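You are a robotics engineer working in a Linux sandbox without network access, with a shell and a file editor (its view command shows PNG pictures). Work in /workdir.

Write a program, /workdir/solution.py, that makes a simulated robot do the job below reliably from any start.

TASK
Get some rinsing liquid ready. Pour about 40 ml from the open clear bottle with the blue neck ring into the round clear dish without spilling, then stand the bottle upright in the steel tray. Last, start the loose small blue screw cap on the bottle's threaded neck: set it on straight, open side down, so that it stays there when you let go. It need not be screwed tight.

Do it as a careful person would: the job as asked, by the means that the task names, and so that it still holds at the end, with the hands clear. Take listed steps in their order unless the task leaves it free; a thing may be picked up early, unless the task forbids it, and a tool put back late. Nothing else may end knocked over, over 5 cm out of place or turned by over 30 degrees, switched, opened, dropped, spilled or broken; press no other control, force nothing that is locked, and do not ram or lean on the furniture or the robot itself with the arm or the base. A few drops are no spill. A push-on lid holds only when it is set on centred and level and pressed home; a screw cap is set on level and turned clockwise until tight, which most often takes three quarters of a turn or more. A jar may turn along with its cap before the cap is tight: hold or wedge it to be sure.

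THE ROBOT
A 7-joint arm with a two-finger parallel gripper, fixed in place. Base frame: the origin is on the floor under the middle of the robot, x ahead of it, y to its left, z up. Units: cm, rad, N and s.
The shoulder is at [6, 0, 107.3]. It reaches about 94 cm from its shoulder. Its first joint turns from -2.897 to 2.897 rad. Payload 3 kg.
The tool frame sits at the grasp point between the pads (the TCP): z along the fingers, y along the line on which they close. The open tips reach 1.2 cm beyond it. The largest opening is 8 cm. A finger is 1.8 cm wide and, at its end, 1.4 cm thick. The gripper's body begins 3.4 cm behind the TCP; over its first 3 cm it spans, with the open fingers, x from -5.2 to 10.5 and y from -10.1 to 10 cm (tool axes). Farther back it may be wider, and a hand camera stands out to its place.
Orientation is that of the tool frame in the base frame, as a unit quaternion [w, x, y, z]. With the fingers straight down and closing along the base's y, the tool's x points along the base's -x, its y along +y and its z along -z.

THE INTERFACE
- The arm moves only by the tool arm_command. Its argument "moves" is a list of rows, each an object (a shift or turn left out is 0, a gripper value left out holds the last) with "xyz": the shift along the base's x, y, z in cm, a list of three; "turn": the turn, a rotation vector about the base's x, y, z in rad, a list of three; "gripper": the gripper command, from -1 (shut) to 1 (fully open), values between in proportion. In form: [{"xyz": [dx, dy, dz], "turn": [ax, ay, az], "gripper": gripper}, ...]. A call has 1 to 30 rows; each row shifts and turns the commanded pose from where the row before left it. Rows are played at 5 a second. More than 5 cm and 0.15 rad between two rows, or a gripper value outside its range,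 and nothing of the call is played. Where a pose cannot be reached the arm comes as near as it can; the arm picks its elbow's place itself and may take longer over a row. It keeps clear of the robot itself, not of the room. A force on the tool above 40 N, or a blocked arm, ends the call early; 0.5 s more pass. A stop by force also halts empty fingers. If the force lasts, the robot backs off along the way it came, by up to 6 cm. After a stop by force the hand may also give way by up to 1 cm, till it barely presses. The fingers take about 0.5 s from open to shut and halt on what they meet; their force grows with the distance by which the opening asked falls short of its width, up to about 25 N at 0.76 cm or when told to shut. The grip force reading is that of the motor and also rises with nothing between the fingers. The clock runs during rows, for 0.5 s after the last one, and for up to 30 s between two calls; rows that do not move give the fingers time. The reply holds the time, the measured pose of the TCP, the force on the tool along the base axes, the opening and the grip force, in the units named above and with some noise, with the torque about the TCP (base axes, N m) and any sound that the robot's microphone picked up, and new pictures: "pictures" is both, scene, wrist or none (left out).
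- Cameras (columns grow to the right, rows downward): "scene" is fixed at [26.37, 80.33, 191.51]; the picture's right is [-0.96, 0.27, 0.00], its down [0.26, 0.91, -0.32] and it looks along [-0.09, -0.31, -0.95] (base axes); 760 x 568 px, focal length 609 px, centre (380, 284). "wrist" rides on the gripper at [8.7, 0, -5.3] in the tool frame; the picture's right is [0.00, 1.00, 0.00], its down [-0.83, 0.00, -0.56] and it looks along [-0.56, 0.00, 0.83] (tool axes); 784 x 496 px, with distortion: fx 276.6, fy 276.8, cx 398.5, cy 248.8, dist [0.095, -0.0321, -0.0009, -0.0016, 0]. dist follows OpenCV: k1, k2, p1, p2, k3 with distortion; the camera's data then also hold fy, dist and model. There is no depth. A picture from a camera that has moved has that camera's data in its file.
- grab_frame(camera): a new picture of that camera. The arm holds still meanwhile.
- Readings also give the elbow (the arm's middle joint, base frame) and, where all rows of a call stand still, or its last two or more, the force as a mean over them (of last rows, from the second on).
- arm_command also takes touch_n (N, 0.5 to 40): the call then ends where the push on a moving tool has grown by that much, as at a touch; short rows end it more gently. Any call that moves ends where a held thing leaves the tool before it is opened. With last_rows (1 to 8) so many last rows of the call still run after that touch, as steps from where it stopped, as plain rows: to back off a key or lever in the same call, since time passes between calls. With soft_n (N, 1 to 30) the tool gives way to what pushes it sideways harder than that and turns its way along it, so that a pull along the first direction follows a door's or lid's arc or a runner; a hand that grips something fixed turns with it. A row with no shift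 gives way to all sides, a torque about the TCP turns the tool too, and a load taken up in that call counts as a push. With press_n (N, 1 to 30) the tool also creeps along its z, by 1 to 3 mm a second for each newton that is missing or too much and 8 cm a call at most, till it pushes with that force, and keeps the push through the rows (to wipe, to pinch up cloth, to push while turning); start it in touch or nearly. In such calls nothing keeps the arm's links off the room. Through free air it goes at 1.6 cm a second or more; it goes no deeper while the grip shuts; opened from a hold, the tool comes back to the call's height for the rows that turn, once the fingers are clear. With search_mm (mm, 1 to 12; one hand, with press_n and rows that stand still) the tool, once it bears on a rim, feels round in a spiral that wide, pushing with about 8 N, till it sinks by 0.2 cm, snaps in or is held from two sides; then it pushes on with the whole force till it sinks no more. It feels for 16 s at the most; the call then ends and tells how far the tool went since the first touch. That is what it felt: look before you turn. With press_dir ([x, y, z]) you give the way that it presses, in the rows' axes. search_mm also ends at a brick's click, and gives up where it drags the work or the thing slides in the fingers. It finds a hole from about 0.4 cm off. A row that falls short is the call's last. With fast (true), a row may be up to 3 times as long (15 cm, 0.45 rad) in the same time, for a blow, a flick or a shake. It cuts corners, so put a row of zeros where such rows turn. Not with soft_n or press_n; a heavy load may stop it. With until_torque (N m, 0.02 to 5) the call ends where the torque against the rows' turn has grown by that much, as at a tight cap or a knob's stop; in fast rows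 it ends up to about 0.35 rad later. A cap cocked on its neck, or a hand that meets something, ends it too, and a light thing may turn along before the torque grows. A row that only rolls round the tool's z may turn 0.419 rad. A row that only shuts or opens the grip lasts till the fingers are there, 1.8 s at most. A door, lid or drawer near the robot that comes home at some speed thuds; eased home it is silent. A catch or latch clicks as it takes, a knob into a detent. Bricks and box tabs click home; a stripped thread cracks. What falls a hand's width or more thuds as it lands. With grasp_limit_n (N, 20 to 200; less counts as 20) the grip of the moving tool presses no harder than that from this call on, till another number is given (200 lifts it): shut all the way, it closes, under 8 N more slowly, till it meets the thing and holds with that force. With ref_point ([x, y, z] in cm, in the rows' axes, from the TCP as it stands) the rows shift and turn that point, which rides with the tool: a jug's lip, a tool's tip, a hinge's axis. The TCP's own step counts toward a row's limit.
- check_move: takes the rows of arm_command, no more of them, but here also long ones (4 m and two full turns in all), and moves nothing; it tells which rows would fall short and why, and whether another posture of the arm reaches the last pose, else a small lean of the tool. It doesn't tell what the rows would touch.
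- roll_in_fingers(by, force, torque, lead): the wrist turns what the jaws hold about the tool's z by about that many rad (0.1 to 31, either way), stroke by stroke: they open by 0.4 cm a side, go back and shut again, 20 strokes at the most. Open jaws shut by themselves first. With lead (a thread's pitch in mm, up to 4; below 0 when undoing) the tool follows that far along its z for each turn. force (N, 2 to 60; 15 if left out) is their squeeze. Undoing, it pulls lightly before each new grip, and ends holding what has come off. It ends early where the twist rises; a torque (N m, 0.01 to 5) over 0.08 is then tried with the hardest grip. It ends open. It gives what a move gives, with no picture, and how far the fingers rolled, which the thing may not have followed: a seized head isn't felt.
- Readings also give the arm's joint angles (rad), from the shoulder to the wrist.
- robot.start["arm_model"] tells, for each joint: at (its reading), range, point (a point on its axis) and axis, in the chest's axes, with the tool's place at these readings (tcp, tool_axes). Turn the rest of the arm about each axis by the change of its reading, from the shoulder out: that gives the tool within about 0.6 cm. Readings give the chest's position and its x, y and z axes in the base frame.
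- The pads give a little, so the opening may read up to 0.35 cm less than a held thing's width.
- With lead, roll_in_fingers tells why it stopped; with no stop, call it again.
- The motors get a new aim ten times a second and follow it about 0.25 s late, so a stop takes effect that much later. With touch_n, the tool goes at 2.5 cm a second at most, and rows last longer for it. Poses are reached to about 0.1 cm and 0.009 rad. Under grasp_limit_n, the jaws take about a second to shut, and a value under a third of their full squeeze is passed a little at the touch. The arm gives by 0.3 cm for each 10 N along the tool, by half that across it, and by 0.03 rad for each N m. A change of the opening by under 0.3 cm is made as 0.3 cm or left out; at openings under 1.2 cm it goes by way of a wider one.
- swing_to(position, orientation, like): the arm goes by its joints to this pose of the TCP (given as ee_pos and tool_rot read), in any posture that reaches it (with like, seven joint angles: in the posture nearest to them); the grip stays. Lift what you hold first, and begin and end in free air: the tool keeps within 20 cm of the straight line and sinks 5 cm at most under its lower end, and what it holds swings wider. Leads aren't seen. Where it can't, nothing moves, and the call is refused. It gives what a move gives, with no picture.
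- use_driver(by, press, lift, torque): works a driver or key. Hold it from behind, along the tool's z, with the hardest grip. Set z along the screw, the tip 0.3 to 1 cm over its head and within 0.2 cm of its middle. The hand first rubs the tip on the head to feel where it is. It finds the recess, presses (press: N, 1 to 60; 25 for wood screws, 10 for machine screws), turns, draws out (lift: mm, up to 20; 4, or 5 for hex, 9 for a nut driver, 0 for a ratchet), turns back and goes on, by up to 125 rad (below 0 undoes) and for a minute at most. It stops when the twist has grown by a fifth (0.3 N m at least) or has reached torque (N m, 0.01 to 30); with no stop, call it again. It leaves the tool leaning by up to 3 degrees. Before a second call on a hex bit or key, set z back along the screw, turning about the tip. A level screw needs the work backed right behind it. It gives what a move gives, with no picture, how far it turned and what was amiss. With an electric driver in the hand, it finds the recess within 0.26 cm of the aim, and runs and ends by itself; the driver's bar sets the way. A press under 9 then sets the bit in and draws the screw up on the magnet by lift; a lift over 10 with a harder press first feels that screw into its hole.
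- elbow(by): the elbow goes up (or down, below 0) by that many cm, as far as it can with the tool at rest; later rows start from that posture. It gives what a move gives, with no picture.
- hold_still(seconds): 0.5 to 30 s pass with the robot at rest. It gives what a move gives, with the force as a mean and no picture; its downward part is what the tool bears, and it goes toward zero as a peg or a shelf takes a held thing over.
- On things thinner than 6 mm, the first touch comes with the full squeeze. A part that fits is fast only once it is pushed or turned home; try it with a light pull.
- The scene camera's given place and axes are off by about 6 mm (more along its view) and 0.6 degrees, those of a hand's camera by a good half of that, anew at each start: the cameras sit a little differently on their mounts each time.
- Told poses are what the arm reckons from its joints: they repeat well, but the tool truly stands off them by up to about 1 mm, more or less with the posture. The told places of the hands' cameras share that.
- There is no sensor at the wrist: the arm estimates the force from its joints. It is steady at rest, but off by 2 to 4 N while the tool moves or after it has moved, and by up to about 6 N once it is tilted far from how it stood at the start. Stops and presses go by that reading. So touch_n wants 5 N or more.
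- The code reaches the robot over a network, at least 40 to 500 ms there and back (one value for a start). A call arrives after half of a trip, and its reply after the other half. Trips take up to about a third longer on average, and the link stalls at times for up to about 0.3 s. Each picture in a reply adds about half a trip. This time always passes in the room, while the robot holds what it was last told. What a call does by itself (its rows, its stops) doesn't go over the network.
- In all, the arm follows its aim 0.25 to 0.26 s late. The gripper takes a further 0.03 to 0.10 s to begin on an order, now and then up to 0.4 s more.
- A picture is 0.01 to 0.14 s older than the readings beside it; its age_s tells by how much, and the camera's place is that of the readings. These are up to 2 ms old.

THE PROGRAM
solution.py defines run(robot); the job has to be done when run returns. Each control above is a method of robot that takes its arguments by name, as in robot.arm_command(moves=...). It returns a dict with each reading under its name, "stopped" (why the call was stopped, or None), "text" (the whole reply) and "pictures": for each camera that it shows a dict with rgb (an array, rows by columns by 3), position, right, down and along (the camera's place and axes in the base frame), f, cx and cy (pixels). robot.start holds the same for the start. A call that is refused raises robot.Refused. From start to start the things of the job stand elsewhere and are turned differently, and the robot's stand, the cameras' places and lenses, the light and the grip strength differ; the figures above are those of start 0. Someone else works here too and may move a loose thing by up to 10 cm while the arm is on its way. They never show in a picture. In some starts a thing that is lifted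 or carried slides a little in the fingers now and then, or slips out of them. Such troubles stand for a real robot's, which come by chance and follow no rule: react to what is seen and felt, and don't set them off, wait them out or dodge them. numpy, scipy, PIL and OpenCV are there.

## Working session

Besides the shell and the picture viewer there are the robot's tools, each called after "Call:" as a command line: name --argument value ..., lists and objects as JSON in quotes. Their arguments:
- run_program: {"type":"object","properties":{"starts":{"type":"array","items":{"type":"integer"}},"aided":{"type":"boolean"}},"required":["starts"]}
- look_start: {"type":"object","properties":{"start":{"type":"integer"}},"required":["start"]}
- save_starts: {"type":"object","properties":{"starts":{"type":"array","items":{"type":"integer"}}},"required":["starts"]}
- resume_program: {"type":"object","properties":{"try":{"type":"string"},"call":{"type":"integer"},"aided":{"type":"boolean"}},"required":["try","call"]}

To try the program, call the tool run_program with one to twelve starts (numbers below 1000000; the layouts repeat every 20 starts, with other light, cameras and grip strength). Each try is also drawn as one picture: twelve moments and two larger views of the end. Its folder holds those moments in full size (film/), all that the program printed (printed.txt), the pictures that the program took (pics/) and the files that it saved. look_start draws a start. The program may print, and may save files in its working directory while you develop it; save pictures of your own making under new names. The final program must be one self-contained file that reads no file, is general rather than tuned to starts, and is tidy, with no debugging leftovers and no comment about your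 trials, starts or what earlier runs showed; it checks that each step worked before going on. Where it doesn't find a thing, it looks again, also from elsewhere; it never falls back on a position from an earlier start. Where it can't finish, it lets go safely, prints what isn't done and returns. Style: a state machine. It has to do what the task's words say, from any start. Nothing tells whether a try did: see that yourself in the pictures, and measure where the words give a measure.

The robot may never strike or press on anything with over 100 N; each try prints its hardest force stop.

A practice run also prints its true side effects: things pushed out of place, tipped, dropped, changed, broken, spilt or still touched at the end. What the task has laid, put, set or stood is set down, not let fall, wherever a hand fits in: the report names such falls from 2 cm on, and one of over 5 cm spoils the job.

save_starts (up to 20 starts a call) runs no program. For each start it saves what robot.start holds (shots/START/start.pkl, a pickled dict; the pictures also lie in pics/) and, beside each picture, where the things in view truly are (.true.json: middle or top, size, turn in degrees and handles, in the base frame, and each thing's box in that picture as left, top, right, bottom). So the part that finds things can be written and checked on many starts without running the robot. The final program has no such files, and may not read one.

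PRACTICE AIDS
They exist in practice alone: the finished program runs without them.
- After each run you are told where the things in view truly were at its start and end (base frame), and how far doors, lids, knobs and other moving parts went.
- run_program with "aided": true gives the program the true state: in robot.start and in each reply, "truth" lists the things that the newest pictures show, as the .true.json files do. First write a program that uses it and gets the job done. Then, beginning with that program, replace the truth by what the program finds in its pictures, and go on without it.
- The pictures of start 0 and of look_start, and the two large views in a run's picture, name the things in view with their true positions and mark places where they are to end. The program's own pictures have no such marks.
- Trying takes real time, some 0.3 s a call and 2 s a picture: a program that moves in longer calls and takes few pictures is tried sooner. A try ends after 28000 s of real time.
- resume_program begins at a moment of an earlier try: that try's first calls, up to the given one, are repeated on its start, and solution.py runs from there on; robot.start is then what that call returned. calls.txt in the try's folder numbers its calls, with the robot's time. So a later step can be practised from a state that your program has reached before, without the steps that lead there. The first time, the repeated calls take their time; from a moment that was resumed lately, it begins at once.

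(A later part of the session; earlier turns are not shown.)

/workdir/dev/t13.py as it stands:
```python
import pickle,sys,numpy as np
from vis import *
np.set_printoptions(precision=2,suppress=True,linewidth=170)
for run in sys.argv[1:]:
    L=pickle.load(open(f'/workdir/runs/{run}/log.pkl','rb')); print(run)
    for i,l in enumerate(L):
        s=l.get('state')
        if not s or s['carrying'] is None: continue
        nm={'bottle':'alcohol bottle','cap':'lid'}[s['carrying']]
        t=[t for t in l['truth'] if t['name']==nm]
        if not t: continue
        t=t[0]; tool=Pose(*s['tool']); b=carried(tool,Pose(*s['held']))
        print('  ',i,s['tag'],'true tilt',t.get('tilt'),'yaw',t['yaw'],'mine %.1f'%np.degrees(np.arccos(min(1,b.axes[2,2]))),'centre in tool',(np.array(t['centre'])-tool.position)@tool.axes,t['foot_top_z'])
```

Call:
run_program --starts '[0,4,3,6,7,8,9,10,11,12,14,16]' --aided true

```text
start 0: the program crashed; ended at 258 s after 157 calls; force stops 0; side effects: alcohol is still touched; picture: runs/019_start0/film.png
truly, at the start (base frame, cm): alcohol bottle middle [26.5, 78.0, 93.4], turned -134.0 degrees; rinsing dish middle [44.3, 67.2, 88.0], turned -74.0 degrees; steel parts tray top [-1.6, 65.6, 86.3], turned 97.0 degrees; lid middle [12.0, 65.0, 86.8], turned 0.0 degrees
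truly, at the end (base frame, cm): alcohol bottle middle [-0.3, 66.6, 95.2], turned -99.0 degrees; rinsing dish middle [44.3, 67.2, 88.0], turned -74.0 degrees; lid middle [12.0, 65.0, 86.8], turned 0.0 degrees; steel parts tray middle [-1.6, 65.6, 87.1], turned 99.0 degrees; marker pen middle [-5.5, 83.5, 86.9], turned 4.0 degrees; green circuit board middle [10.0, 86.0, 86.7], turned 5.0 degrees; aluminium work block middle [-5.0, 91.0, 87.0], turned 20.0 degrees; wire splice middle [23.0, 85.5, 86.3], turned -5.0 degrees; precision screwdriver middle [-1.7, 98.5, 86.8], turned -66.0 degrees; blue circuit board middle [10.0, 97.0, 86.7], turned 12.0 degrees; solder wire dispenser middle [-19.5, 96.4, 86.7], turned 90.0 degrees; red circuit board middle [21.0, 100.0, 86.7], turned -8.0 degrees; medium sleeve bundle middle [-38.6, 80.1, 87.5], turned 24.0 degrees; cell charger button middle [12.8, 107.5, 88.2], slid to -0.0 (shut 0.0, open 0.2); thick sleeve bundle middle [-42.7, 78.2, 87.6], turned 24.0 degrees
truly, parts that move: carton lid turns from 0 (shut) to 120 (open) degrees: -0 at the start, -0 to -0 on the way, -0 at the end; cell charger button slides from 0 (shut) to 2 (open) mm: -0 at the start, -0 to -0 on the way, -0 at the end; cell tester button slides from 0 (shut) to 2 (open) mm: -0 at the start, -0 to -0 on the way, -0 at the end
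trouble: the bottle is not in the fingers as it was
trouble: the bottle is not in the fingers as it was
the bottle has slid by 0.09 cm
STANDING poured 20.4
DOSE tilt 84.16 from 6.36 got 6.28 bias 0.92
DOSE tilt 85.87 from 6.28 got 5.56 bias 0.70
DOSE tilt 85.99 from 5.56 got 5.46 bias 0.79
trouble: the bottle does not meet the tray's floor
Traceback (most recent call last):
  File "solution.py", line 1275, in run
    with contextlib.redirect_stdout(buf): _run(r)
                                          ~~~~^^^
  File "solution.py", line 1237, in run
    Job(robot).run()
    ~~~~~~~~~~~~~~^^
  File "solution.py", line 692, in run
    state = state()
  File "solution.py", line 1228, in recover
    self.free_hand()
    ~~~~~~~~~~~~~~^^
  File "solution.py", line 955, in free_hand
    self.carry(place, self.plan_grip(self.side, place)[1])
                      ~~~~~~~~~~~~~~^^^^^^^^^^^^^^^^^^
  File "solution.py", line 816, in plan_grip
    return self.best_azimuth(foot, side, lambda azimuth: entry(foot, azimuth), "dish", "tray")
           ~~~~~~~~~~~~~~~~~^^^^^^^^^^^^^^^^^^^^^^^^^^^^^^^^^^^^^^^^^^^^^^^^^^^^^^^^^^^^^^^^^^
  File "solution.py", line 811, in best_azimuth
    merit = min(merit, (self.room(poses, OPEN, *obstacles) - 0.3) / 1.5)
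                        ~~~~~~~~~^^^^^^^^^^^^^^^^^^^^^^^^^
  File "solution.py", line 796, in room
    return min(clearance(points, name, self.things[name]) for name in names)
  File "solution.py", line 796, in <genexpr>
    return min(clearance(points, name, self.things[name]) for name in names)
                                       ~~~~~~~~~~~^^^^^^
KeyError: 'tray'

start 4: the program ran to its end; ended at 303 s after 246 calls; force stops 0; side effects: none; picture: runs/019_start4/film.png
truly, at the start (base frame, cm): alcohol bottle middle [16.0, 70.5, 93.4], turned 170.0 degrees; rinsing dish middle [37.3, 69.0, 88.0], turned 149.0 degrees; steel parts tray top [1.8, 68.6, 86.3], turned 3.0 degrees; lid middle [7.0, 60.0, 86.8], turned 0.0 degrees
truly, at the end (base frame, cm): alcohol bottle middle [0.2, 68.5, 93.8], turned 176.0 degrees; rinsing dish middle [37.3, 69.0, 88.0], turned 149.0 degrees; lid middle [6.9, 60.0, 86.8], turned 0.0 degrees; steel parts tray middle [1.8, 68.6, 87.1], turned 5.0 degrees; green circuit board middle [5.0, 81.0, 86.7], turned 5.0 degrees; wire splice middle [18.0, 80.5, 86.3], turned -5.0 degrees; marker pen middle [-10.5, 78.5, 86.9], turned 4.0 degrees; aluminium work block middle [-10.0, 86.0, 87.0], turned 20.0 degrees; blue circuit board middle [5.0, 92.0, 86.7], turned 12.0 degrees; precision screwdriver middle [-6.7, 93.5, 86.8], turned -66.0 degrees
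truly, parts that move: carton lid turns from 0 (shut) to 120 (open) degrees: -0 at the start, -0 to -0 on the way, -0 at the end; cell charger button slides from 0 (shut) to 2 (open) mm: -0 at the start, -0 to -0 on the way, -0 at the end; cell tester button slides from 0 (shut) to 2 (open) mm: -0 at the start, -0 to -0 on the way, -0 at the end
DOSE tilt 84.14 from 7.36 got 6.28 bias 0.57
DOSE tilt 85.86 from 6.28 got 5.62 bias 0.86
DOSE tilt 86.07 from 5.62 got 5.42 bias 0.74
STANDING poured 39.9
trouble: the cap is not in the fingers as it was
300 s: give_up
NOT done: start the cap on the neck

start 3: the program ran to its end; ended at 155 s after 104 calls; force stops 0; side effects: none; picture: runs/019_start3/film.png
truly, at the start (base frame, cm): alcohol bottle middle [65.5, 18.9, 93.4], turned 174.0 degrees; rinsing dish middle [74.7, 8.6, 88.0], turned -79.0 degrees; steel parts tray top [32.2, 42.9, 86.3], turned -34.0 degrees; lid middle [47.4, 30.4, 86.8], turned -45.0 degrees; steel parts tray middle [32.2, 42.9, 87.1], turned -32.0 degrees
truly, at the end (base frame, cm): alcohol bottle middle [32.4, 43.6, 93.8], turned -150.0 degrees; rinsing dish middle [74.7, 8.6, 88.0], turned -78.0 degrees; lid middle [32.4, 43.6, 101.0], turned -29.0 degrees; steel parts tray middle [32.2, 42.9, 87.1], turned -32.0 degrees; marker pen middle [48.1, 55.9, 86.9], turned -41.0 degrees; aluminium work block middle [53.7, 60.8, 87.0], turned -25.0 degrees; green circuit board middle [60.8, 46.7, 86.7], turned -40.0 degrees
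truly, parts that move: cell tester button slides from 0 (shut) to 2 (open) mm: -0 at the start, -0 to -0 on the way, -0 at the end; cell charger button slides from 0 (shut) to 2 (open) mm: -0 at the start, -0 to -0 on the way, -0 at the end; carton lid turns from 0 (shut) to 120 (open) degrees: -0 at the start, -0 to -0 on the way, -0 at the end
DOSE tilt 84.43 from 7.28 got 6.06 bias 0.28
DOSE tilt 85.85 from 6.06 got 5.24 bias -0.11
STANDING poured 42.0
try [0. 0.] [ 0.039  0.119 -0.055] [-1.4, -1.7, 10.5]
try [0.15 0.  ] [-0.072 -0.007 -0.575] [-1.3, -0.4, -0.1]
cap on neck [ 0.046  0.163 -0.161] Sighting(foot=array([ 32.372,  43.424, 100.18 ]), yaw=None, score=np.float64(0.9166666666666667))
done: start the cap on the neck

start 6: the program ran to its end; ended at 295 s after 206 calls; force stops 0; side effects: none; picture: runs/019_start6/film.png
truly, at the start (base frame, cm): alcohol bottle middle [57.9, 26.3, 93.4], turned -42.0 degrees; rinsing dish middle [83.6, 14.1, 88.0], turned -137.0 degrees; steel parts tray top [39.4, 52.5, 86.3], turned 133.0 degrees; lid middle [47.4, 37.5, 86.8], turned -45.0 degrees; steel parts tray middle [39.4, 52.5, 87.1], turned 135.0 degrees
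truly, at the end (base frame, cm): alcohol bottle middle [38.7, 52.6, 93.8], turned -39.0 degrees; rinsing dish middle [83.6, 14.1, 88.0], turned -137.0 degrees; lid middle [38.7, 52.6, 101.0], turned -21.0 degrees; steel parts tray middle [39.4, 52.5, 87.1], turned 134.0 degrees; marker pen middle [48.1, 63.0, 86.9], turned -41.0 degrees; aluminium work block middle [53.7, 67.9, 87.0], turned -25.0 degrees; green circuit board middle [60.8, 53.8, 86.7], turned -40.0 degrees; precision screwdriver middle [61.4, 70.9, 86.8], turned -111.0 degrees; solder wire dispenser middle [47.3, 82.0, 86.7], turned 45.0 degrees; wire splice middle [69.7, 44.2, 86.3], turned -50.0 degrees
truly, parts that move: cell tester button slides from 0 (shut) to 2 (open) mm: -0 at the start, -0 to -0 on the way, -0 at the end; alcohol spray bottle trigger turns from 0 (shut) to 20 (open) degrees: -0 at the start, -0 to -0 on the way, -0 at the end; cell charger button slides from 0 (shut) to 2 (open) mm: -0 at the start, -0 to -0 on the way, -0 at the end
the bottle has slid by 0.05 cm
STANDING poured 19.1
the bottle has slid by 2.61 cm
trouble: the bottle has slid down in the fingers
STANDING poured 20.4
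the bottle has slid by 2.56 cm
trouble: the bottle has slid down in the fingers
STANDING poured 20.0
DOSE tilt 84.34 from 6.40 got 6.04 bias 0.44
DOSE tilt 85.79 from 6.04 got 5.46 bias 0.42
STANDING poured 38.7
try [0. 0.] [-0.023  0.024 -0.511] [-2.1, 0.1, -1.2]
cap on neck [-0.074 -0.043 -0.134] Sighting(foot=array([ 38.9  ,  52.514, 100.273]), yaw=None, score=np.float64(0.9444444444444444))
done: start the cap on the neck

start 7: the program ran to its end; ended at 458 s after 330 calls; force stops 0; side effects: none; picture: runs/019_start7/film.png
truly, at the start (base frame, cm): alcohol bottle middle [25.2, 53.6, 93.4], turned -16.0 degrees; rinsing dish middle [30.8, 70.3, 88.0], turned -22.0 degrees; steel parts tray top [12.1, 70.8, 86.3], turned -9.0 degrees; lid middle [12.0, 60.0, 86.8], turned 0.0 degrees
truly, at the end (base frame, cm): alcohol bottle middle [10.6, 71.0, 93.8], turned 5.0 degrees; rinsing dish middle [30.8, 70.3, 88.0], turned -21.0 degrees; lid middle [10.6, 71.0, 101.0], turned 25.0 degrees; steel parts tray middle [12.1, 70.8, 87.1], turned -7.0 degrees; green circuit board middle [10.0, 81.0, 86.7], turned 5.0 degrees; wire splice middle [23.0, 80.5, 86.3], turned -5.0 degrees; marker pen middle [-5.5, 78.5, 86.9], turned 4.0 degrees; aluminium work block middle [-5.0, 86.0, 87.0], turned 20.0 degrees; blue circuit board middle [10.0, 92.0, 86.7], turned 12.0 degrees; precision screwdriver middle [-1.7, 93.5, 86.8], turned -66.0 degrees; red circuit board middle [21.0, 95.0, 86.7], turned -8.0 degrees; cell charger button middle [12.8, 102.5, 88.2], slid to -0.0 (shut 0.0, open 0.2); precision screwdriver middle [38.5, 87.1, 86.8], turned -104.0 degrees; insulating tape middle [33.0, 97.0, 86.9], turned 0.0 degrees
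truly, parts that move: cell tester button slides from 0 (shut) to 2 (open) mm: -0 at the start, -0 to -0 on the way, -0 at the end; hot air gun switch turns from -12 (shut) to 12 (open) degrees: -12 at the start, -12 to -12 on the way, -12 at the end; cell charger button slides from 0 (shut) to 2 (open) mm: -0 at the start, -0 to -0 on the way, -0 at the end
the bottle has slid by 0.25 cm
STANDING poured 17.8
DOSE tilt 84.33 from 6.44 got 6.28 bias 1.06
the bottle has slid by 0.04 cm
STANDING poured 27.6
the bottle has slid by 0.08 cm
STANDING poured 60.7
the bottle has slid by 0.21 cm
STANDING poured 31.0
the bottle has slid by 2.50 cm
trouble: the bottle has slid down in the fingers
STANDING poured 28.9
the bottle has slid by 0.04 cm
DOSE tilt 87.00 from 6.02 got 5.16 bias 0.83
STANDING poured 47.1
try [0. 0.] [ 0.006  0.004 -0.526] [0.6, 1.9, -1.1]
cap on neck [-0.02  -0.018 -0.129] Sighting(foot=array([ 10.877,  70.979, 100.284]), yaw=None, score=np.float64(0.8611111111111112))
done: start the cap on the neck

start 8: the program ran to its end; ended at 178 s after 101 calls; force stops 0; side effects: none; picture: runs/019_start8/film.png
truly, at the start (base frame, cm): alcohol bottle middle [27.9, 57.2, 93.4], turned -96.0 degrees; rinsing dish middle [51.7, 50.9, 88.0], turned -178.0 degrees; steel parts tray top [8.8, 58.2, 86.3], turned -94.0 degrees; lid middle [17.0, 55.0, 86.8], turned 0.0 degrees; steel parts tray middle [8.8, 58.2, 87.1], turned -92.0 degrees; wire splice middle [28.0, 75.5, 86.3], turned -5.0 degrees; green circuit board middle [15.0, 76.0, 86.7], turned 5.0 degrees
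truly, at the end (base frame, cm): alcohol bottle middle [7.4, 60.1, 93.8], turned -60.0 degrees; rinsing dish middle [51.7, 50.9, 88.0], turned -178.0 degrees; steel parts tray top [8.7, 58.2, 86.3], turned -93.0 degrees; lid middle [7.4, 60.1, 101.0], turned 18.0 degrees; steel parts tray middle [8.7, 58.2, 87.1], turned -91.0 degrees; marker pen middle [-0.5, 73.5, 86.9], turned 4.0 degrees; green circuit board middle [15.0, 76.0, 86.7], turned 5.0 degrees; aluminium work block middle [0.0, 81.0, 87.0], turned 20.0 degrees; wire splice middle [28.0, 75.5, 86.3], turned -5.0 degrees; precision screwdriver middle [3.3, 88.5, 86.8], turned -66.0 degrees; blue circuit board middle [15.0, 87.0, 86.7], turned 12.0 degrees
truly, parts that move: cell tester button slides from 0 (shut) to 2 (open) mm: -0 at the start, -0 to -0 on the way, -0 at the end; cell charger button slides from 0 (shut) to 2 (open) mm: -0 at the start, -0 to -0 on the way, -0 at the end
DOSE tilt 84.49 from 7.28 got 6.06 bias 0.35
DOSE tilt 86.10 from 6.06 got 5.20 bias 0.03
try [0. 0.] [-0.011  0.075 -0.012] [1.2, -1.7, 9.2]
try [0.15 0.  ] [-0.034  0.014 -0.493] [0.6, 0.4, -0.3]
cap on neck [ 0.104  0.162 -0.063] Sighting(foot=array([  7.505,  60.157, 100.253]), yaw=None, score=np.float64(0.9166666666666666))
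done: start the cap on the neck

start 9: the program ran to its end; ended at 181 s after 126 calls; force stops 0; side effects: none; picture: runs/019_start9/film.png
truly, at the start (base frame, cm): alcohol bottle middle [78.6, 15.2, 93.4], turned -151.0 degrees; rinsing dish middle [64.3, 24.9, 88.0], turned 145.0 degrees; steel parts tray top [41.0, 54.3, 86.3], turned 30.0 degrees; lid middle [47.4, 37.5, 86.8], turned -45.0 degrees
truly, at the end (base frame, cm): alcohol bottle middle [40.8, 54.6, 93.8], turned -94.0 degrees; rinsing dish middle [65.7, 22.8, 88.0], turned 148.0 degrees; lid middle [40.8, 54.6, 101.0], turned -21.0 degrees; steel parts tray middle [41.0, 54.3, 87.1], turned 31.0 degrees; marker pen middle [48.1, 63.0, 86.9], turned -41.0 degrees; aluminium work block middle [53.7, 67.9, 87.0], turned -25.0 degrees; green circuit board middle [60.8, 53.8, 86.7], turned -40.0 degrees; precision screwdriver middle [61.4, 70.9, 86.8], turned -111.0 degrees; blue circuit board middle [68.6, 61.5, 86.7], turned -33.0 degrees; solder wire dispenser middle [47.3, 82.0, 86.7], turned 45.0 degrees; wire splice middle [69.7, 44.2, 86.3], turned -50.0 degrees; medium sleeve bundle middle [22.2, 83.9, 87.5], turned -21.0 degrees
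truly, parts that move: cell tester button slides from 0 (shut) to 2 (open) mm: -0 at the start, -0 to -0 on the way, -0 at the end; alcohol spray bottle trigger turns from 0 (shut) to 20 (open) degrees: -0 at the start, -0 to -0 on the way, -0 at the end; hot air gun switch turns from -12 (shut) to 12 (open) degrees: -12 at the start, -12 to -12 on the way, -12 at the end; cell charger button slides from 0 (shut) to 2 (open) mm: -0 at the start, -0 to -0 on the way, -0 at the end
** MOVED dish (array([64.3, 24.9, 88. ]), 12) -> [65.7 22.8 88. ] call 13 tilt 0
DOSE tilt 84.16 from 7.30 got 6.08 bias 0.07
DOSE tilt 85.43 from 6.08 got 5.62 bias 0.49
DOSE tilt 85.79 from 5.62 got 5.50 bias 0.68
STANDING poured 37.0
try [0. 0.] [ 0.004  0.04  -0.634] [-2.0, 0.6, -0.3]
cap on neck [ 0.027  0.085 -0.154] Sighting(foot=array([ 41.005,  54.513, 100.221]), yaw=None, score=np.float64(0.9305555555555556))
done: start the cap on the neck

start 10: the program ran to its end; ended at 137 s after 101 calls; force stops 0; side effects: none; picture: runs/019_start10/film.png
truly, at the start (base frame, cm): alcohol bottle middle [29.3, 48.3, 93.4], turned -49.0 degrees; rinsing dish middle [54.2, 61.2, 88.0], turned -45.0 degrees; steel parts tray top [4.0, 61.5, 86.3], turned -20.0 degrees; lid middle [17.0, 55.0, 86.8], turned 0.0 degrees
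truly, at the end (base frame, cm): alcohol bottle middle [4.0, 61.0, 93.8], turned -21.0 degrees; rinsing dish middle [54.2, 61.2, 88.0], turned -45.0 degrees; lid middle [4.0, 61.0, 101.0], turned 21.0 degrees; steel parts tray middle [4.0, 61.5, 87.1], turned -19.0 degrees; marker pen middle [-0.5, 73.5, 86.9], turned 4.0 degrees; green circuit board middle [15.0, 76.0, 86.7], turned 5.0 degrees; aluminium work block middle [0.0, 81.0, 87.0], turned 20.0 degrees; precision screwdriver middle [3.3, 88.5, 86.8], turned -66.0 degrees; wire splice middle [28.0, 75.5, 86.3], turned -5.0 degrees; blue circuit board middle [15.0, 87.0, 86.7], turned 12.0 degrees; solder wire dispenser middle [-14.5, 86.4, 86.7], turned 90.0 degrees
truly, parts that move: cell tester button slides from 0 (shut) to 2 (open) mm: -0 at the start, -0 to -0 on the way, -0 at the end; cell charger button slides from 0 (shut) to 2 (open) mm: -0 at the start, -0 to -0 on the way, -0 at the end
DOSE tilt 84.28 from 7.30 got 6.14 bias 0.34
DOSE tilt 85.87 from 6.14 got 5.42 bias 0.36
STANDING poured 38.2
try [0. 0.] [ 0.046  0.052 -0.456] [1.4, 1.0, -1.2]
** MOVED bottle (array([ 4.3, 61.2, 93.8]), 95) -> [ 4.  61.2 93.8] call 96 tilt 1
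cap on neck [-0.105 -0.228 -0.112] Sighting(foot=array([  4.029,  61.064, 100.201]), yaw=None, score=np.float64(0.9166666666666666))
done: start the cap on the neck

start 11: the program ran to its end; ended at 138 s after 100 calls; force stops 0; side effects: none; picture: runs/019_start11/film.png
truly, at the start (base frame, cm): alcohol bottle middle [41.9, 58.7, 93.4], turned -101.0 degrees; rinsing dish middle [25.3, 61.0, 88.0], turned 20.0 degrees; steel parts tray top [0.5, 69.2, 86.3], turned -88.0 degrees; lid middle [12.0, 65.0, 86.8], turned 0.0 degrees
truly, at the end (base frame, cm): alcohol bottle middle [0.6, 68.7, 93.8], turned -54.0 degrees; rinsing dish middle [25.3, 61.0, 88.0], turned 20.0 degrees; lid middle [0.6, 68.7, 101.0], turned 3.0 degrees; steel parts tray middle [0.5, 69.2, 87.1], turned -86.0 degrees; marker pen middle [-5.5, 83.5, 86.9], turned 4.0 degrees; green circuit board middle [10.0, 86.0, 86.7], turned 5.0 degrees; aluminium work block middle [-5.0, 91.0, 87.0], turned 20.0 degrees; wire splice middle [23.0, 85.5, 86.3], turned -5.0 degrees; precision screwdriver middle [-1.7, 98.5, 86.8], turned -66.0 degrees; blue circuit board middle [10.0, 97.0, 86.7], turned 12.0 degrees
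truly, parts that move: cell tester button slides from 0 (shut) to 2 (open) mm: -0 at the start, -0 to -0 on the way, -0 at the end; cell charger button slides from 0 (shut) to 2 (open) mm: -0 at the start, -0 to -0 on the way, -0 at the end
DOSE tilt 84.44 from 7.32 got 5.96 bias 0.01
DOSE tilt 85.24 from 5.96 got 5.52 bias 0.07
STANDING poured 39.1
try [0. 0.] [ 0.053 -0.006 -0.57 ] [-1.0, -1.7, 2.1]
cap on neck [-0.015  0.013 -0.134] Sighting(foot=array([  0.586,  68.727, 100.346]), yaw=None, score=np.float64(0.9444444444444445))
done: start the cap on the neck

start 12: the program ran to its end; ended at 378 s after 215 calls; force stops 0; side effects: none; picture: runs/019_start12/film.png
truly, at the start (base frame, cm): alcohol bottle middle [26.6, 71.1, 93.4], turned -6.0 degrees; rinsing dish middle [60.7, 64.5, 88.0], turned -99.0 degrees; steel parts tray top [1.3, 67.6, 86.3], turned -28.0 degrees; lid middle [12.0, 60.0, 86.8], turned 0.0 degrees
truly, at the end (base frame, cm): alcohol bottle middle [1.3, 67.6, 93.8], turned 33.0 degrees; rinsing dish middle [60.7, 64.5, 88.0], turned -99.0 degrees; steel parts tray top [1.3, 67.6, 86.3], turned -28.0 degrees; lid middle [1.3, 67.6, 101.0], turned 22.0 degrees; steel parts tray middle [1.3, 67.6, 87.1], turned -26.0 degrees; marker pen middle [-5.5, 78.5, 86.9], turned 4.0 degrees; green circuit board middle [10.0, 81.0, 86.7], turned 5.0 degrees; aluminium work block middle [-5.0, 86.0, 87.0], turned 20.0 degrees; precision screwdriver middle [-1.7, 93.5, 86.8], turned -66.0 degrees; wire splice middle [23.0, 80.5, 86.3], turned -5.0 degrees; blue circuit board middle [10.0, 92.0, 86.7], turned 12.0 degrees; solder wire dispenser middle [-19.5, 91.4, 86.7], turned 90.0 degrees; red circuit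 board middle [21.0, 95.0, 86.7], turned -8.0 degrees
truly, parts that move: cell charger button slides from 0 (shut) to 2 (open) mm: -0 at the start, -0 to -0 on the way, -0 at the end; cell tester button slides from 0 (shut) to 2 (open) mm: -0 at the start, -0 to -0 on the way, -0 at the end; alcohol spray bottle trigger turns from 0 (shut) to 20 (open) degrees: -0 at the start, -0 to -0 on the way, -0 at the end
the bottle has slid by 2.84 cm
trouble: the bottle has slid down in the fingers
STANDING poured 0.8
the bottle has slid by 0.04 cm
STANDING poured 16.6
DOSE tilt 83.95 from 6.52 got 6.40 bias 0.99
DOSE tilt 85.16 from 6.40 got 5.88 bias 0.82
the bottle has slid by 0.04 cm
STANDING poured 45.9
STANDING poured 45.0
the cap has slid by 0.27 cm
the cap has slid by 0.11 cm
try [0. 0.] [-0.002  0.016 -0.562] [0.3, -0.5, 0.1]
cap on neck [-0.    -0.053 -0.105] Sighting(foot=array([  1.355,  67.594, 100.261]), yaw=None, score=np.float64(0.9305555555555556))
done: start the cap on the neck

start 14: the program ran to its end; ended at 181 s after 141 calls; force stops 0; side effects: none; picture: runs/019_start14/film.png
truly, at the start (base frame, cm): alcohol bottle middle [57.5, 16.8, 93.4], turned -30.0 degrees; rinsing dish middle [72.5, 0.4, 88.0], turned -87.0 degrees; steel parts tray top [37.4, 48.2, 86.3], turned -149.0 degrees; lid middle [47.4, 30.4, 86.8], turned -45.0 degrees; steel parts tray middle [37.4, 48.2, 87.1], turned -147.0 degrees
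truly, at the end (base frame, cm): alcohol bottle middle [38.4, 47.1, 93.8], turned -17.0 degrees; rinsing dish middle [72.5, 0.4, 88.0], turned -87.0 degrees; lid middle [38.4, 47.1, 101.0], turned -18.0 degrees; steel parts tray middle [37.5, 48.1, 87.1], turned -147.0 degrees; marker pen middle [48.1, 55.9, 86.9], turned -41.0 degrees; aluminium work block middle [53.7, 60.8, 87.0], turned -25.0 degrees; green circuit board middle [60.8, 46.7, 86.7], turned -40.0 degrees; precision screwdriver middle [61.4, 63.8, 86.8], turned -111.0 degrees; solder wire dispenser middle [47.3, 74.9, 86.7], turned 45.0 degrees; blue circuit board middle [68.6, 54.4, 86.7], turned -33.0 degrees; wire splice middle [69.7, 37.1, 86.3], turned -50.0 degrees; medium sleeve bundle middle [22.3, 76.8, 87.5], turned -21.0 degrees
truly, parts that move: cell tester button slides from 0 (shut) to 2 (open) mm: -0 at the start, -0 to -0 on the way, -0 at the end; cell charger button slides from 0 (shut) to 2 (open) mm: -0 at the start, -0 to -0 on the way, -0 at the end; carton lid turns from 0 (shut) to 120 (open) degrees: -0 at the start, -0 to -0 on the way, -0 at the end
the bottle has slid by 1.39 cm
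the bottle has slid by 0.15 cm
the bottle has slid by 0.13 cm
STANDING poured 21.7
DOSE tilt 85.63 from 6.32 got 5.38 bias -0.04
the bottle has slid by 0.04 cm
STANDING poured 38.2
try [0. 0.] [ 0.052  0.033 -0.082] [1.5, -0.8, 8.5]
try [0.15 0.  ] [ 0.001 -0.033 -0.562] [0.2, -1.5, 1.5]
cap on neck [-0.077  0.113 -0.116] Sighting(foot=array([ 38.492,  47.078, 100.229]), yaw=None, score=np.float64(0.9166666666666666))
done: start the cap on the neck

start 16: the program ran to its end; ended at 195 s after 153 calls; force stops 0; side effects: none; picture: runs/019_start16/film.png
truly, at the start (base frame, cm): alcohol bottle middle [26.2, 64.6, 93.4], turned 39.0 degrees; rinsing dish middle [53.5, 70.9, 88.0], turned 56.0 degrees; steel parts tray top [-0.2, 50.8, 86.3], turned -162.0 degrees; lid middle [12.0, 55.0, 86.8], turned 0.0 degrees
truly, at the end (base frame, cm): alcohol bottle middle [0.2, 51.8, 93.8], turned 65.0 degrees; rinsing dish middle [53.5, 70.9, 88.0], turned 56.0 degrees; lid middle [0.2, 51.8, 101.0], turned 20.0 degrees; steel parts tray middle [-0.2, 50.8, 87.1], turned -160.0 degrees; marker pen middle [-5.5, 73.5, 86.9], turned 4.0 degrees; green circuit board middle [10.0, 76.0, 86.7], turned 5.0 degrees; aluminium work block middle [-5.0, 81.0, 87.0], turned 20.0 degrees; wire splice middle [23.0, 75.5, 86.3], turned -5.0 degrees
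truly, parts that move: cell charger button slides from 0 (shut) to 2 (open) mm: -0 at the start, -0 to -0 on the way, -0 at the end; cell tester button slides from 0 (shut) to 2 (open) mm: -0 at the start, -0 to -0 on the way, -0 at the end; hot air gun switch turns from -12 (shut) to 12 (open) degrees: -12 at the start, -12 to -12 on the way, -12 at the end; alcohol spray bottle trigger turns from 0 (shut) to 20 (open) degrees: -0 at the start, -0 to -0 on the way, -0 at the end
DOSE tilt 84.55 from 7.30 got 6.14 bias 0.62
DOSE tilt 86.33 from 6.14 got 5.56 bias 1.21
the bottle has slid by 0.05 cm
STANDING poured 41.2
STANDING poured 40.4
try [0. 0.] [-0.063  0.026 -0.494] [0.5, 0.2, 3.9]
cap on neck [-0.172  0.    -0.167] Sighting(foot=array([  0.223,  51.795, 100.315]), yaw=None, score=np.float64(0.9444444444444445))
done: start the cap on the neck
```

```bash
cd /workdir/runs && cut -c1-175 019_start0/full.txt | grep -v "see cap\|side " | head -120
```

```text
0 s: survey
0 s: leave_mast
22 s: survey
    see bottle [27.78  78.732 86.   ] score 0.82 err [1.28  0.732 0.   ] [0. 0. 0. 0. 0. 0.]
    see dish [45.615 67.987 86.   ] score 0.99 err [1.315 0.787 0.   ] 
    see tray [-0.12  66.488 86.   ] score 0.98 err [1.48  0.888 0.   ] 
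22 s: view_bottle
    see bottle [26.539 77.752 86.   ] score 0.80 err [ 0.039 -0.248  0.   ] [0. 0. 0. 0. 0. 0.]
    see bottle [26.506 77.759 86.641] score 1.00 err [ 0.006 -0.241  0.641] [-0.  0.  0. -0.  0. -0.]
    see bottle [26.583 77.731 86.109] score 1.00 err [ 0.083 -0.269  0.109] [0.    0.001 0.001 0.001 0.001 0.   ]
    see bottle [26.497 78.006 86.051] score 1.00 err [-0.003  0.006  0.051] [-0.264  0.008  0.002  0.001  0.     0.001]
    see dish [44.343 67.16  86.   ] score 0.61 err [ 0.043 -0.04   0.   ] 
    see dish [44.19  67.227 86.   ] score 0.59 err [-0.11   0.027  0.   ] 
    see dish [44.222 67.268 86.   ] score 0.59 err [-0.078  0.068  0.   ] 
37 s: grasp_bottle
    see bottle [26.496 77.999 85.991] score 1.00 err [-0.004 -0.001 -0.009] [-0.278  0.01   0.041  0.001  0.001 -0.001]
    level 7.36 clear 0.83
    see bottle [26.504 78.007 85.984] score 1.00 err [ 0.004  0.007 -0.016] [-0.286 -0.04  -0.009 -0.001  0.001 -0.001]
    level 7.32 clear 0.92
    see bottle [26.499 78.022 85.981] score 1.00 err [-0.001  0.022 -0.019] [-0.28  -0.085 -0.011 -0.003 -0.    -0.002]
    level 7.26 clear 0.91
    see dish [44.277 67.242 85.981] score 0.61 err [-0.023  0.042 -0.019] 
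    see dish [44.167 67.309 85.981] score 0.59 err [-0.133  0.109 -0.019] 
    see dish [44.265 67.276 85.981] score 0.59 err [-0.035  0.076 -0.019] 
    bottle in hand [-8.021  0.003  0.082] held [-8.048 -0.018  0.092] across 0.000 all 0.000 5.53 24.6 51.9
    level 7.30 clear 0.89
52 s: judge_amount
  0.0 ml poured so far
52 s: pour
    bottle in hand [-8.021  0.001  0.081] held [-8.048 -0.018  0.092] across 0.002 all 0.002 5.53 25.4 54.4
  trouble: the bottle is not in the fingers as it was
58 s: recover
  trouble: the bottle is not in the fingers as it was
60 s: recover
    lowered to [ 0.063 -0.096  3.23 ]
70 s: view_bottle
    see bottle [31.263 69.383 85.981] score 0.87 err [-0.037 -0.017 -0.019] [-0.28  -0.085 -0.011 -0.003 -0.    -0.002]
    see bottle [31.245 69.349 86.6  ] score 1.00 err [-0.055 -0.051  0.6  ] [-0.28  -0.085 -0.011 -0.003 -0.    -0.002]
    see bottle [31.316 69.33  85.987] score 1.00 err [ 0.016 -0.07  -0.013] [-0.268 -0.041  0.009 -0.001 -0.    -0.   ]
    see bottle [31.284 69.346 85.951] score 1.00 err [-0.016 -0.054 -0.049] [-0.26  -0.019  0.002 -0.001 -0.     0.   ]
    see dish [44.201 67.183 85.981] score 0.82 err [-0.099 -0.017 -0.019] 
    see dish [44.219 67.164 85.981] score 0.80 err [-0.081 -0.036 -0.019] 
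    see dish [44.143 67.21  85.981] score 0.72 err [-0.157  0.01  -0.019] 
84 s: grasp_bottle
    see bottle [31.281 69.352 85.944] score 1.00 err [-0.019 -0.048 -0.056] [-0.253 -0.019  0.002 -0.001 -0.     0.002]
    level 7.34 clear 0.85
    see bottle [31.286 69.356 85.95 ] score 1.00 err [-0.014 -0.044 -0.05 ] [-0.249 -0.02  -0.015 -0.001 -0.001  0.002]
    level 7.32 clear 0.88
    see bottle [31.291 69.355 85.956] score 1.00 err [-0.009 -0.045 -0.044] [-0.251 -0.015 -0.025 -0.001 -0.001  0.002]
    level 7.30 clear 0.84
    see dish [44.225 67.156 85.981] score 0.81 err [-0.075 -0.044 -0.019] 
    see dish [44.239 67.137 85.981] score 0.80 err [-0.061 -0.063 -0.019] 
    see dish [44.161 67.182 85.981] score 0.72 err [-0.139 -0.018 -0.019] 
    bottle in hand [-8.007  0.037  0.007] held [-8.024 -0.031  0.006] across 0.000 all 0.000 5.4 22.7 98.4
    level 7.28 clear 0.84
98 s: judge_amount
  0.0 ml poured so far
98 s: pour
    bottle in hand [-8.023  0.024  0.099] held [-8.024 -0.031  0.006] across 0.041 all 0.094 5.38 22.2 101.0
  the bottle has slid by 0.09 cm
    bottle in hand [-8.021  0.022  0.097] held [-8.04  -0.044  0.098] across 0.002 all 0.004 5.38 22.0 103.7
    bottle in hand [-8.014  0.026  0.085] held [-8.04  -0.044  0.098] across 0.002 all 0.017 5.38 21.7 107.8
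    see dish [44.25  67.196 85.981] score 0.78 err [-0.05  -0.004 -0.019] 
    bottle in hand [-8.013  0.025  0.082] held [-8.04  -0.044  0.098] across 0.002 all 0.021 5.38 21.6 112.1
    bottle in hand [-8.003  0.024  0.073] held [-8.04  -0.044  0.098] across 0.002 all 0.033 5.38 21.9 114.1
    bottle in hand [-8.012  0.026  0.081] held [-8.04  -0.044  0.098] across 0.003 all 0.021 5.38 21.7 116.1
    bottle in hand [-8.013  0.027  0.082] held [-8.04  -0.044  0.098] across 0.004 all 0.020 5.38 21.9 118.2
    bottle in hand [-8.016  0.028  0.094] held [-8.04  -0.044  0.098] across 0.006 all 0.010 5.38 21.8 125.0
    level 6.32 clear 0.84
125 s: regrip
    bottle in hand [-8.018  0.029  0.097] held [-8.04  -0.044  0.098] across 0.006 all 0.008 5.38 22.3 126.7
    bottle in hand [-8.02   0.029  0.099] held [-8.04  -0.044  0.098] across 0.006 all 0.007 5.38 22.6 129.3
    lowered to [ 0.089  0.023 -0.016]
    level 6.34 clear 0.84
    STANDING poured 20.4
144 s: view_bottle
    see bottle [31.34  69.391 85.981] score 0.90 err [-0.06  -0.009 -0.019] [-0.251 -0.015 -0.025 -0.001 -0.001  0.002]
    see bottle [31.28  69.402 86.511] score 1.00 err [-0.12   0.002  0.511] [-0.251 -0.015 -0.025 -0.001 -0.001  0.002]
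    see bottle [31.345 69.349 86.034] score 1.00 err [-0.055 -0.051  0.034] [-0.254 -0.003 -0.022 -0.    -0.     0.004]
    see bottle [31.336 69.33  86.038] score 1.00 err [-0.064 -0.07   0.038] [-0.243 -0.004 -0.022 -0.     0.     0.004]
    see dish [44.239 67.185 85.981] score 0.76 err [-0.061 -0.015 -0.019] 
    see dish [44.208 67.114 85.981] score 0.78 err [-0.092 -0.086 -0.019] 
    see dish [44.182 67.114 85.981] score 0.72 err [-0.118 -0.086 -0.019] 
157 s: grasp_bottle
    see bottle [31.34  69.316 85.967] score 1.00 err [-0.06  -0.084 -0.033] [-0.247 -0.007 -0.015 -0.     0.     0.003]
    level 6.38 clear 0.78
    see bottle [31.343 69.314 85.965] score 1.00 err [-0.057 -0.086 -0.035] [-0.25  -0.009 -0.019 -0.     0.     0.002]
    level 6.36 clear 0.87
    see bottle [31.348 69.316 85.965] score 1.00 err [-0.052 -0.084 -0.035] [-0.248 -0.01  -0.026 -0.     0.     0.002]
    level 6.36 clear 0.88
    see dish [44.26  67.207 85.981] score 0.76 err [-0.04   0.007 -0.019] 
    see dish [44.219 67.135 85.981] score 0.79 err [-0.081 -0.065 -0.019] 
    see dish [44.195 67.139 85.981] score 0.72 err [-0.105 -0.061 -0.019] 
    bottle in hand [-8.08  -0.009  0.011] held [-8.075  0.045 -0.002] across 0.000 all 0.000 5.38 22.7 171.6
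    level 6.36 clear 0.84
172 s: judge_amount
  20.0 ml poured so far
172 s: pour
    bottle in hand [-8.078 -0.009  0.009] held [-8.075  0.045 -0.002] across 0.000 all 0.002 5.38 23.0 174.1
    bottle in hand [-8.082 -0.008  0.011] held [-8.075  0.045 -0.002] across 0.001 all 0.002 5.38 22.3 176.8
    bottle in hand [-8.09  -0.002  0.008] held [-8.075  0.045 -0.002] across 0.012 all 0.012 5.38 23.0 181.1
    see dish [44.246 67.174 85.981] score 0.78 err [-0.054 -0.026 -0.019] 
    bottle in hand [-8.074  0.005 -0.012] held [-8.075  0.045 -0.002] across 0.017 all 0.027 5.38 22.5 185.3
    bottle in hand [-8.076  0.003 -0.01 ] held [-8.075  0.045 -0.002] across 0.016 all 0.024 5.38 22.8 187.4
    bottle in hand [-8.075  0.004 -0.012] held [-8.075  0.045 -0.002] across 0.017 all 0.027 5.38 22.6 189.3
    bottle in hand [-8.076  0.004 -0.011] held [-8.075  0.045 -0.002] across 0.016 all 0.025 5.38 22.4 191.3
    bottle in hand [-8.077  0.012 -0.002] held [-8.075  0.045 -0.002] across 0.021 all 0.024 5.38 22.5 198.2
    level 6.28 clear 0.82
    DOSE tilt 84.16 from 6.36 got 6.28 bias 0.92
198 s: judge_amount
  21.7 ml poured so far
198 s: pour
    bottle in hand [-8.075  0.015 -0.005] held [-8.075  0.045 -0.002] across 0.025 all 0.029 5.38 22.3 202.6
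    see dish [44.23  67.191 85.981] score 0.78 err [-0.07  -0.009 -0.019] 
    bottle in hand [-8.066  0.016 -0.016] held [-8.075  0.045 -0.002] across 0.026 all 0.039 5.38 22.3 207.1
    bottle in hand [-8.067  0.016 -0.016] held [-8.075  0.045 -0.002] across 0.026 all 0.038 5.38 22.5 209.1
    bottle in hand [-8.068  0.016 -0.014] held [-8.075  0.045 -0.002] across 0.025 all 0.037 5.38 22.6 211.0
    bottle in hand [-8.067  0.018 -0.016] held [-8.075  0.045 -0.002] across 0.028 all 0.040 5.38 21.9 213.0
    bottle in hand [-8.075  0.019  0.001] held [-8.075  0.045 -0.002] across 0.028 all 0.030 5.38 22.2 220.1
    level 5.56 clear 0.83
```

```bash
cd /workdir/runs && tail -22 019_start0/full.txt | cut -c1-170; cd ../dev; python3 t13.py 019_start0 | cut -c1-150 | awk 'NR<9 || NR>40'; cat mos.py; sed -n 22,36p ../runs/019_start0/calls.txt; tail -14 ../runs/019_start0/calls.txt
```

```text
220 s: judge_amount
  37.0 ml poured so far
220 s: pour
    bottle in hand [-8.07   0.018 -0.009] held [-8.075  0.045 -0.002] across 0.028 all 0.035 5.38 22.5 224.5
    see dish [44.256 67.171 85.981] score 0.78 err [-0.044 -0.029 -0.019] 
    bottle in hand [-8.056  0.019 -0.022] held [-8.075  0.045 -0.002] across 0.029 all 0.048 5.38 22.4 228.9
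    bottle in hand [-8.06   0.021 -0.018] held [-8.075  0.045 -0.002] across 0.031 all 0.046 5.38 22.3 230.9
    bottle in hand [-8.061  0.02  -0.018] held [-8.075  0.045 -0.002] across 0.030 all 0.045 5.38 22.6 232.9
    bottle in hand [-8.063  0.02  -0.016] held [-8.075  0.045 -0.002] across 0.030 all 0.043 5.38 22.7 234.9
    bottle in hand [-8.071  0.023 -0.002] held [-8.075  0.045 -0.002] across 0.032 all 0.035 5.38 22.8 241.7
    level 5.46 clear 0.84
    DOSE tilt 85.99 from 5.56 got 5.46 bias 0.79
242 s: judge_amount
  39.1 ml poured so far
242 s: stand_bottle
    bottle in hand [-8.063  0.023 -0.009] held [-8.075  0.045 -0.002] across 0.032 all 0.040 5.38 22.4 243.4
    bottle in hand [-8.059  0.021 -0.011] held [-8.075  0.045 -0.002] across 0.031 all 0.042 5.38 22.8 246.7
    bottle in hand [-8.058  0.02  -0.013] held [-8.075  0.045 -0.002] across 0.030 all 0.043 5.38 22.8 250.2
    bottle in hand [-8.061  0.017 -0.009] held [-8.075  0.045 -0.002] across 0.027 all 0.037 5.38 22.3 253.5
    lowered to [-0.13   0.102  1.395]
  trouble: the bottle does not meet the tray's floor
258 s: recover
019_start0
   26 grasp_bottle true tilt 0 yaw -134.0 mine 0.0 centre in tool [-0.63  0.    0.07] [86.0, 100.8]
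   28 pour true tilt 0 yaw -134.0 mine 0.1 centre in tool [-0.61  0.03  0.02] [88.8, 103.6]
   30 pour true tilt 18 yaw -152.0 mine 1.1 centre in tool [-3.6  -0.55 -0.48] [85.8, 101.6]
   32 recover true tilt 17 yaw -152.0 mine 0.3 centre in tool [-3.58 -0.55 -0.39] [85.7, 101.6]
   55 grasp_bottle true tilt 0 yaw -150.0 mine 0.0 centre in tool [-0.58  0.02  0.03] [86.0, 100.8]
   57 pour true tilt 0 yaw -152.0 mine 0.0 centre in tool [-0.53 -0.06  0.11] [88.8, 103.7]
   59 pour true tilt 0 yaw -162.0 mine 0.1 centre in tool [-0.56 -0.05  0.11] [88.8, 103.6]
   155 stand_bottle true tilt 0 yaw -99.0 mine 0.0 centre in tool [-0.55  0.03  0.01] [88.9, 103.7]
import pickle,sys,cv2,numpy as np
def mosaic(ims,cols,out,labels=None,scale=1):
    ims=[cv2.resize(np.ascontiguousarray(i),None,fx=scale,fy=scale,interpolation=cv2.INTER_CUBIC if scale>1 else cv2.INTER_AREA) for i in ims]
    h=max(i.shape[0] for i in ims); w=max(i.shape[1] for i in ims)
    T=[]
    for k,i in enumerate(ims):
        if i.ndim==2: i=np.dstack([i]*3)
        t=np.zeros((h,w,3),np.uint8); t[:i.shape[0],:i.shape[1]]=i
        if labels: cv2.putText(t,str(labels[k]),(4,16),0,0.55,(255,255,0),2)
        T.append(t)
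    while len(T)%cols: T.append(T[0]*0)
    cv2.imwrite(out,np.vstack([np.hstack(T[i:i+cols]) for i in range(0,len(T),cols)])[:,:,::-1])
if __name__=='__main__':
    L=pickle.load(open(f'/workdir/runs/{sys.argv[1]}/log.pkl','rb'))
    idx=[int(x) for x in sys.argv[3].split(',')]
    cols=int(sys.argv[4]); sc=float(sys.argv[5])
    crop=[int(x) for x in sys.argv[6].split(',')] if len(sys.argv)>6 else (0,0,9999,9999)
    mosaic([L[i]['pictures'][sys.argv[2]]['rgb'][crop[1]:crop[3],crop[0]:crop[2]] for i in idx],cols,'/workdir/pics/v.png',[f"{i} {L[i]['tag']}" for i in idx],sc)
22 47.7 s arm_command
23 48.1 s grab_frame
24 50.2 s arm_command
25 51.9 s arm_command
26 52.2 s grab_frame
27 54.4 s arm_command
28 54.7 s grab_frame
29 58.5 s arm_command
30 58.8 s grab_frame
31 60.2 s arm_command
32 60.5 s grab_frame
33 62.4 s arm_command
34 64.1 s arm_command
35 66.5 s arm_command
36 66.8 s grab_frame
144 235.2 s grab_frame
145 239.9 s arm_command
146 241.7 s hold_still
147 242.0 s grab_frame
148 243.4 s arm_command
149 243.7 s grab_frame
150 246.7 s arm_command
151 247.0 s grab_frame
152 250.2 s arm_command
153 250.5 s grab_frame
154 253.5 s arm_command
155 253.8 s grab_frame
156 256.3 s arm_command
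157 257.9 s arm_command
```

```bash
cd /workdir/dev && python3 mos.py 019_start0 wrist 28,30,32,36 2 0.7; python3 - <<'EOF'
import pickle
L=pickle.load(open('/workdir/runs/019_start0/log.pkl','rb'))
for i in list(range(27,37))+[154,155,156,157]:
    l=L[i]; print(i,l['tag'],l['ee_pos'],l['ft_force'],l['wrist_torque'],l['gripper_width'],l['gripper_force'],l['stopped'],l['joint angles'])
EOF
```

```text
27 arm_command:pour [26.37, 78.02, 96.81] [1.6, -2.2, -1.3] [0.15, -0.1, 0.07] 5.53 25.4 None [1.759, 0.948, -0.351, 1.326, -1.574, 1.127, -0.846]Traceback (most recent call last):
  File "<stdin>", line 4, in <module>
KeyError: 'ee_pos'
```

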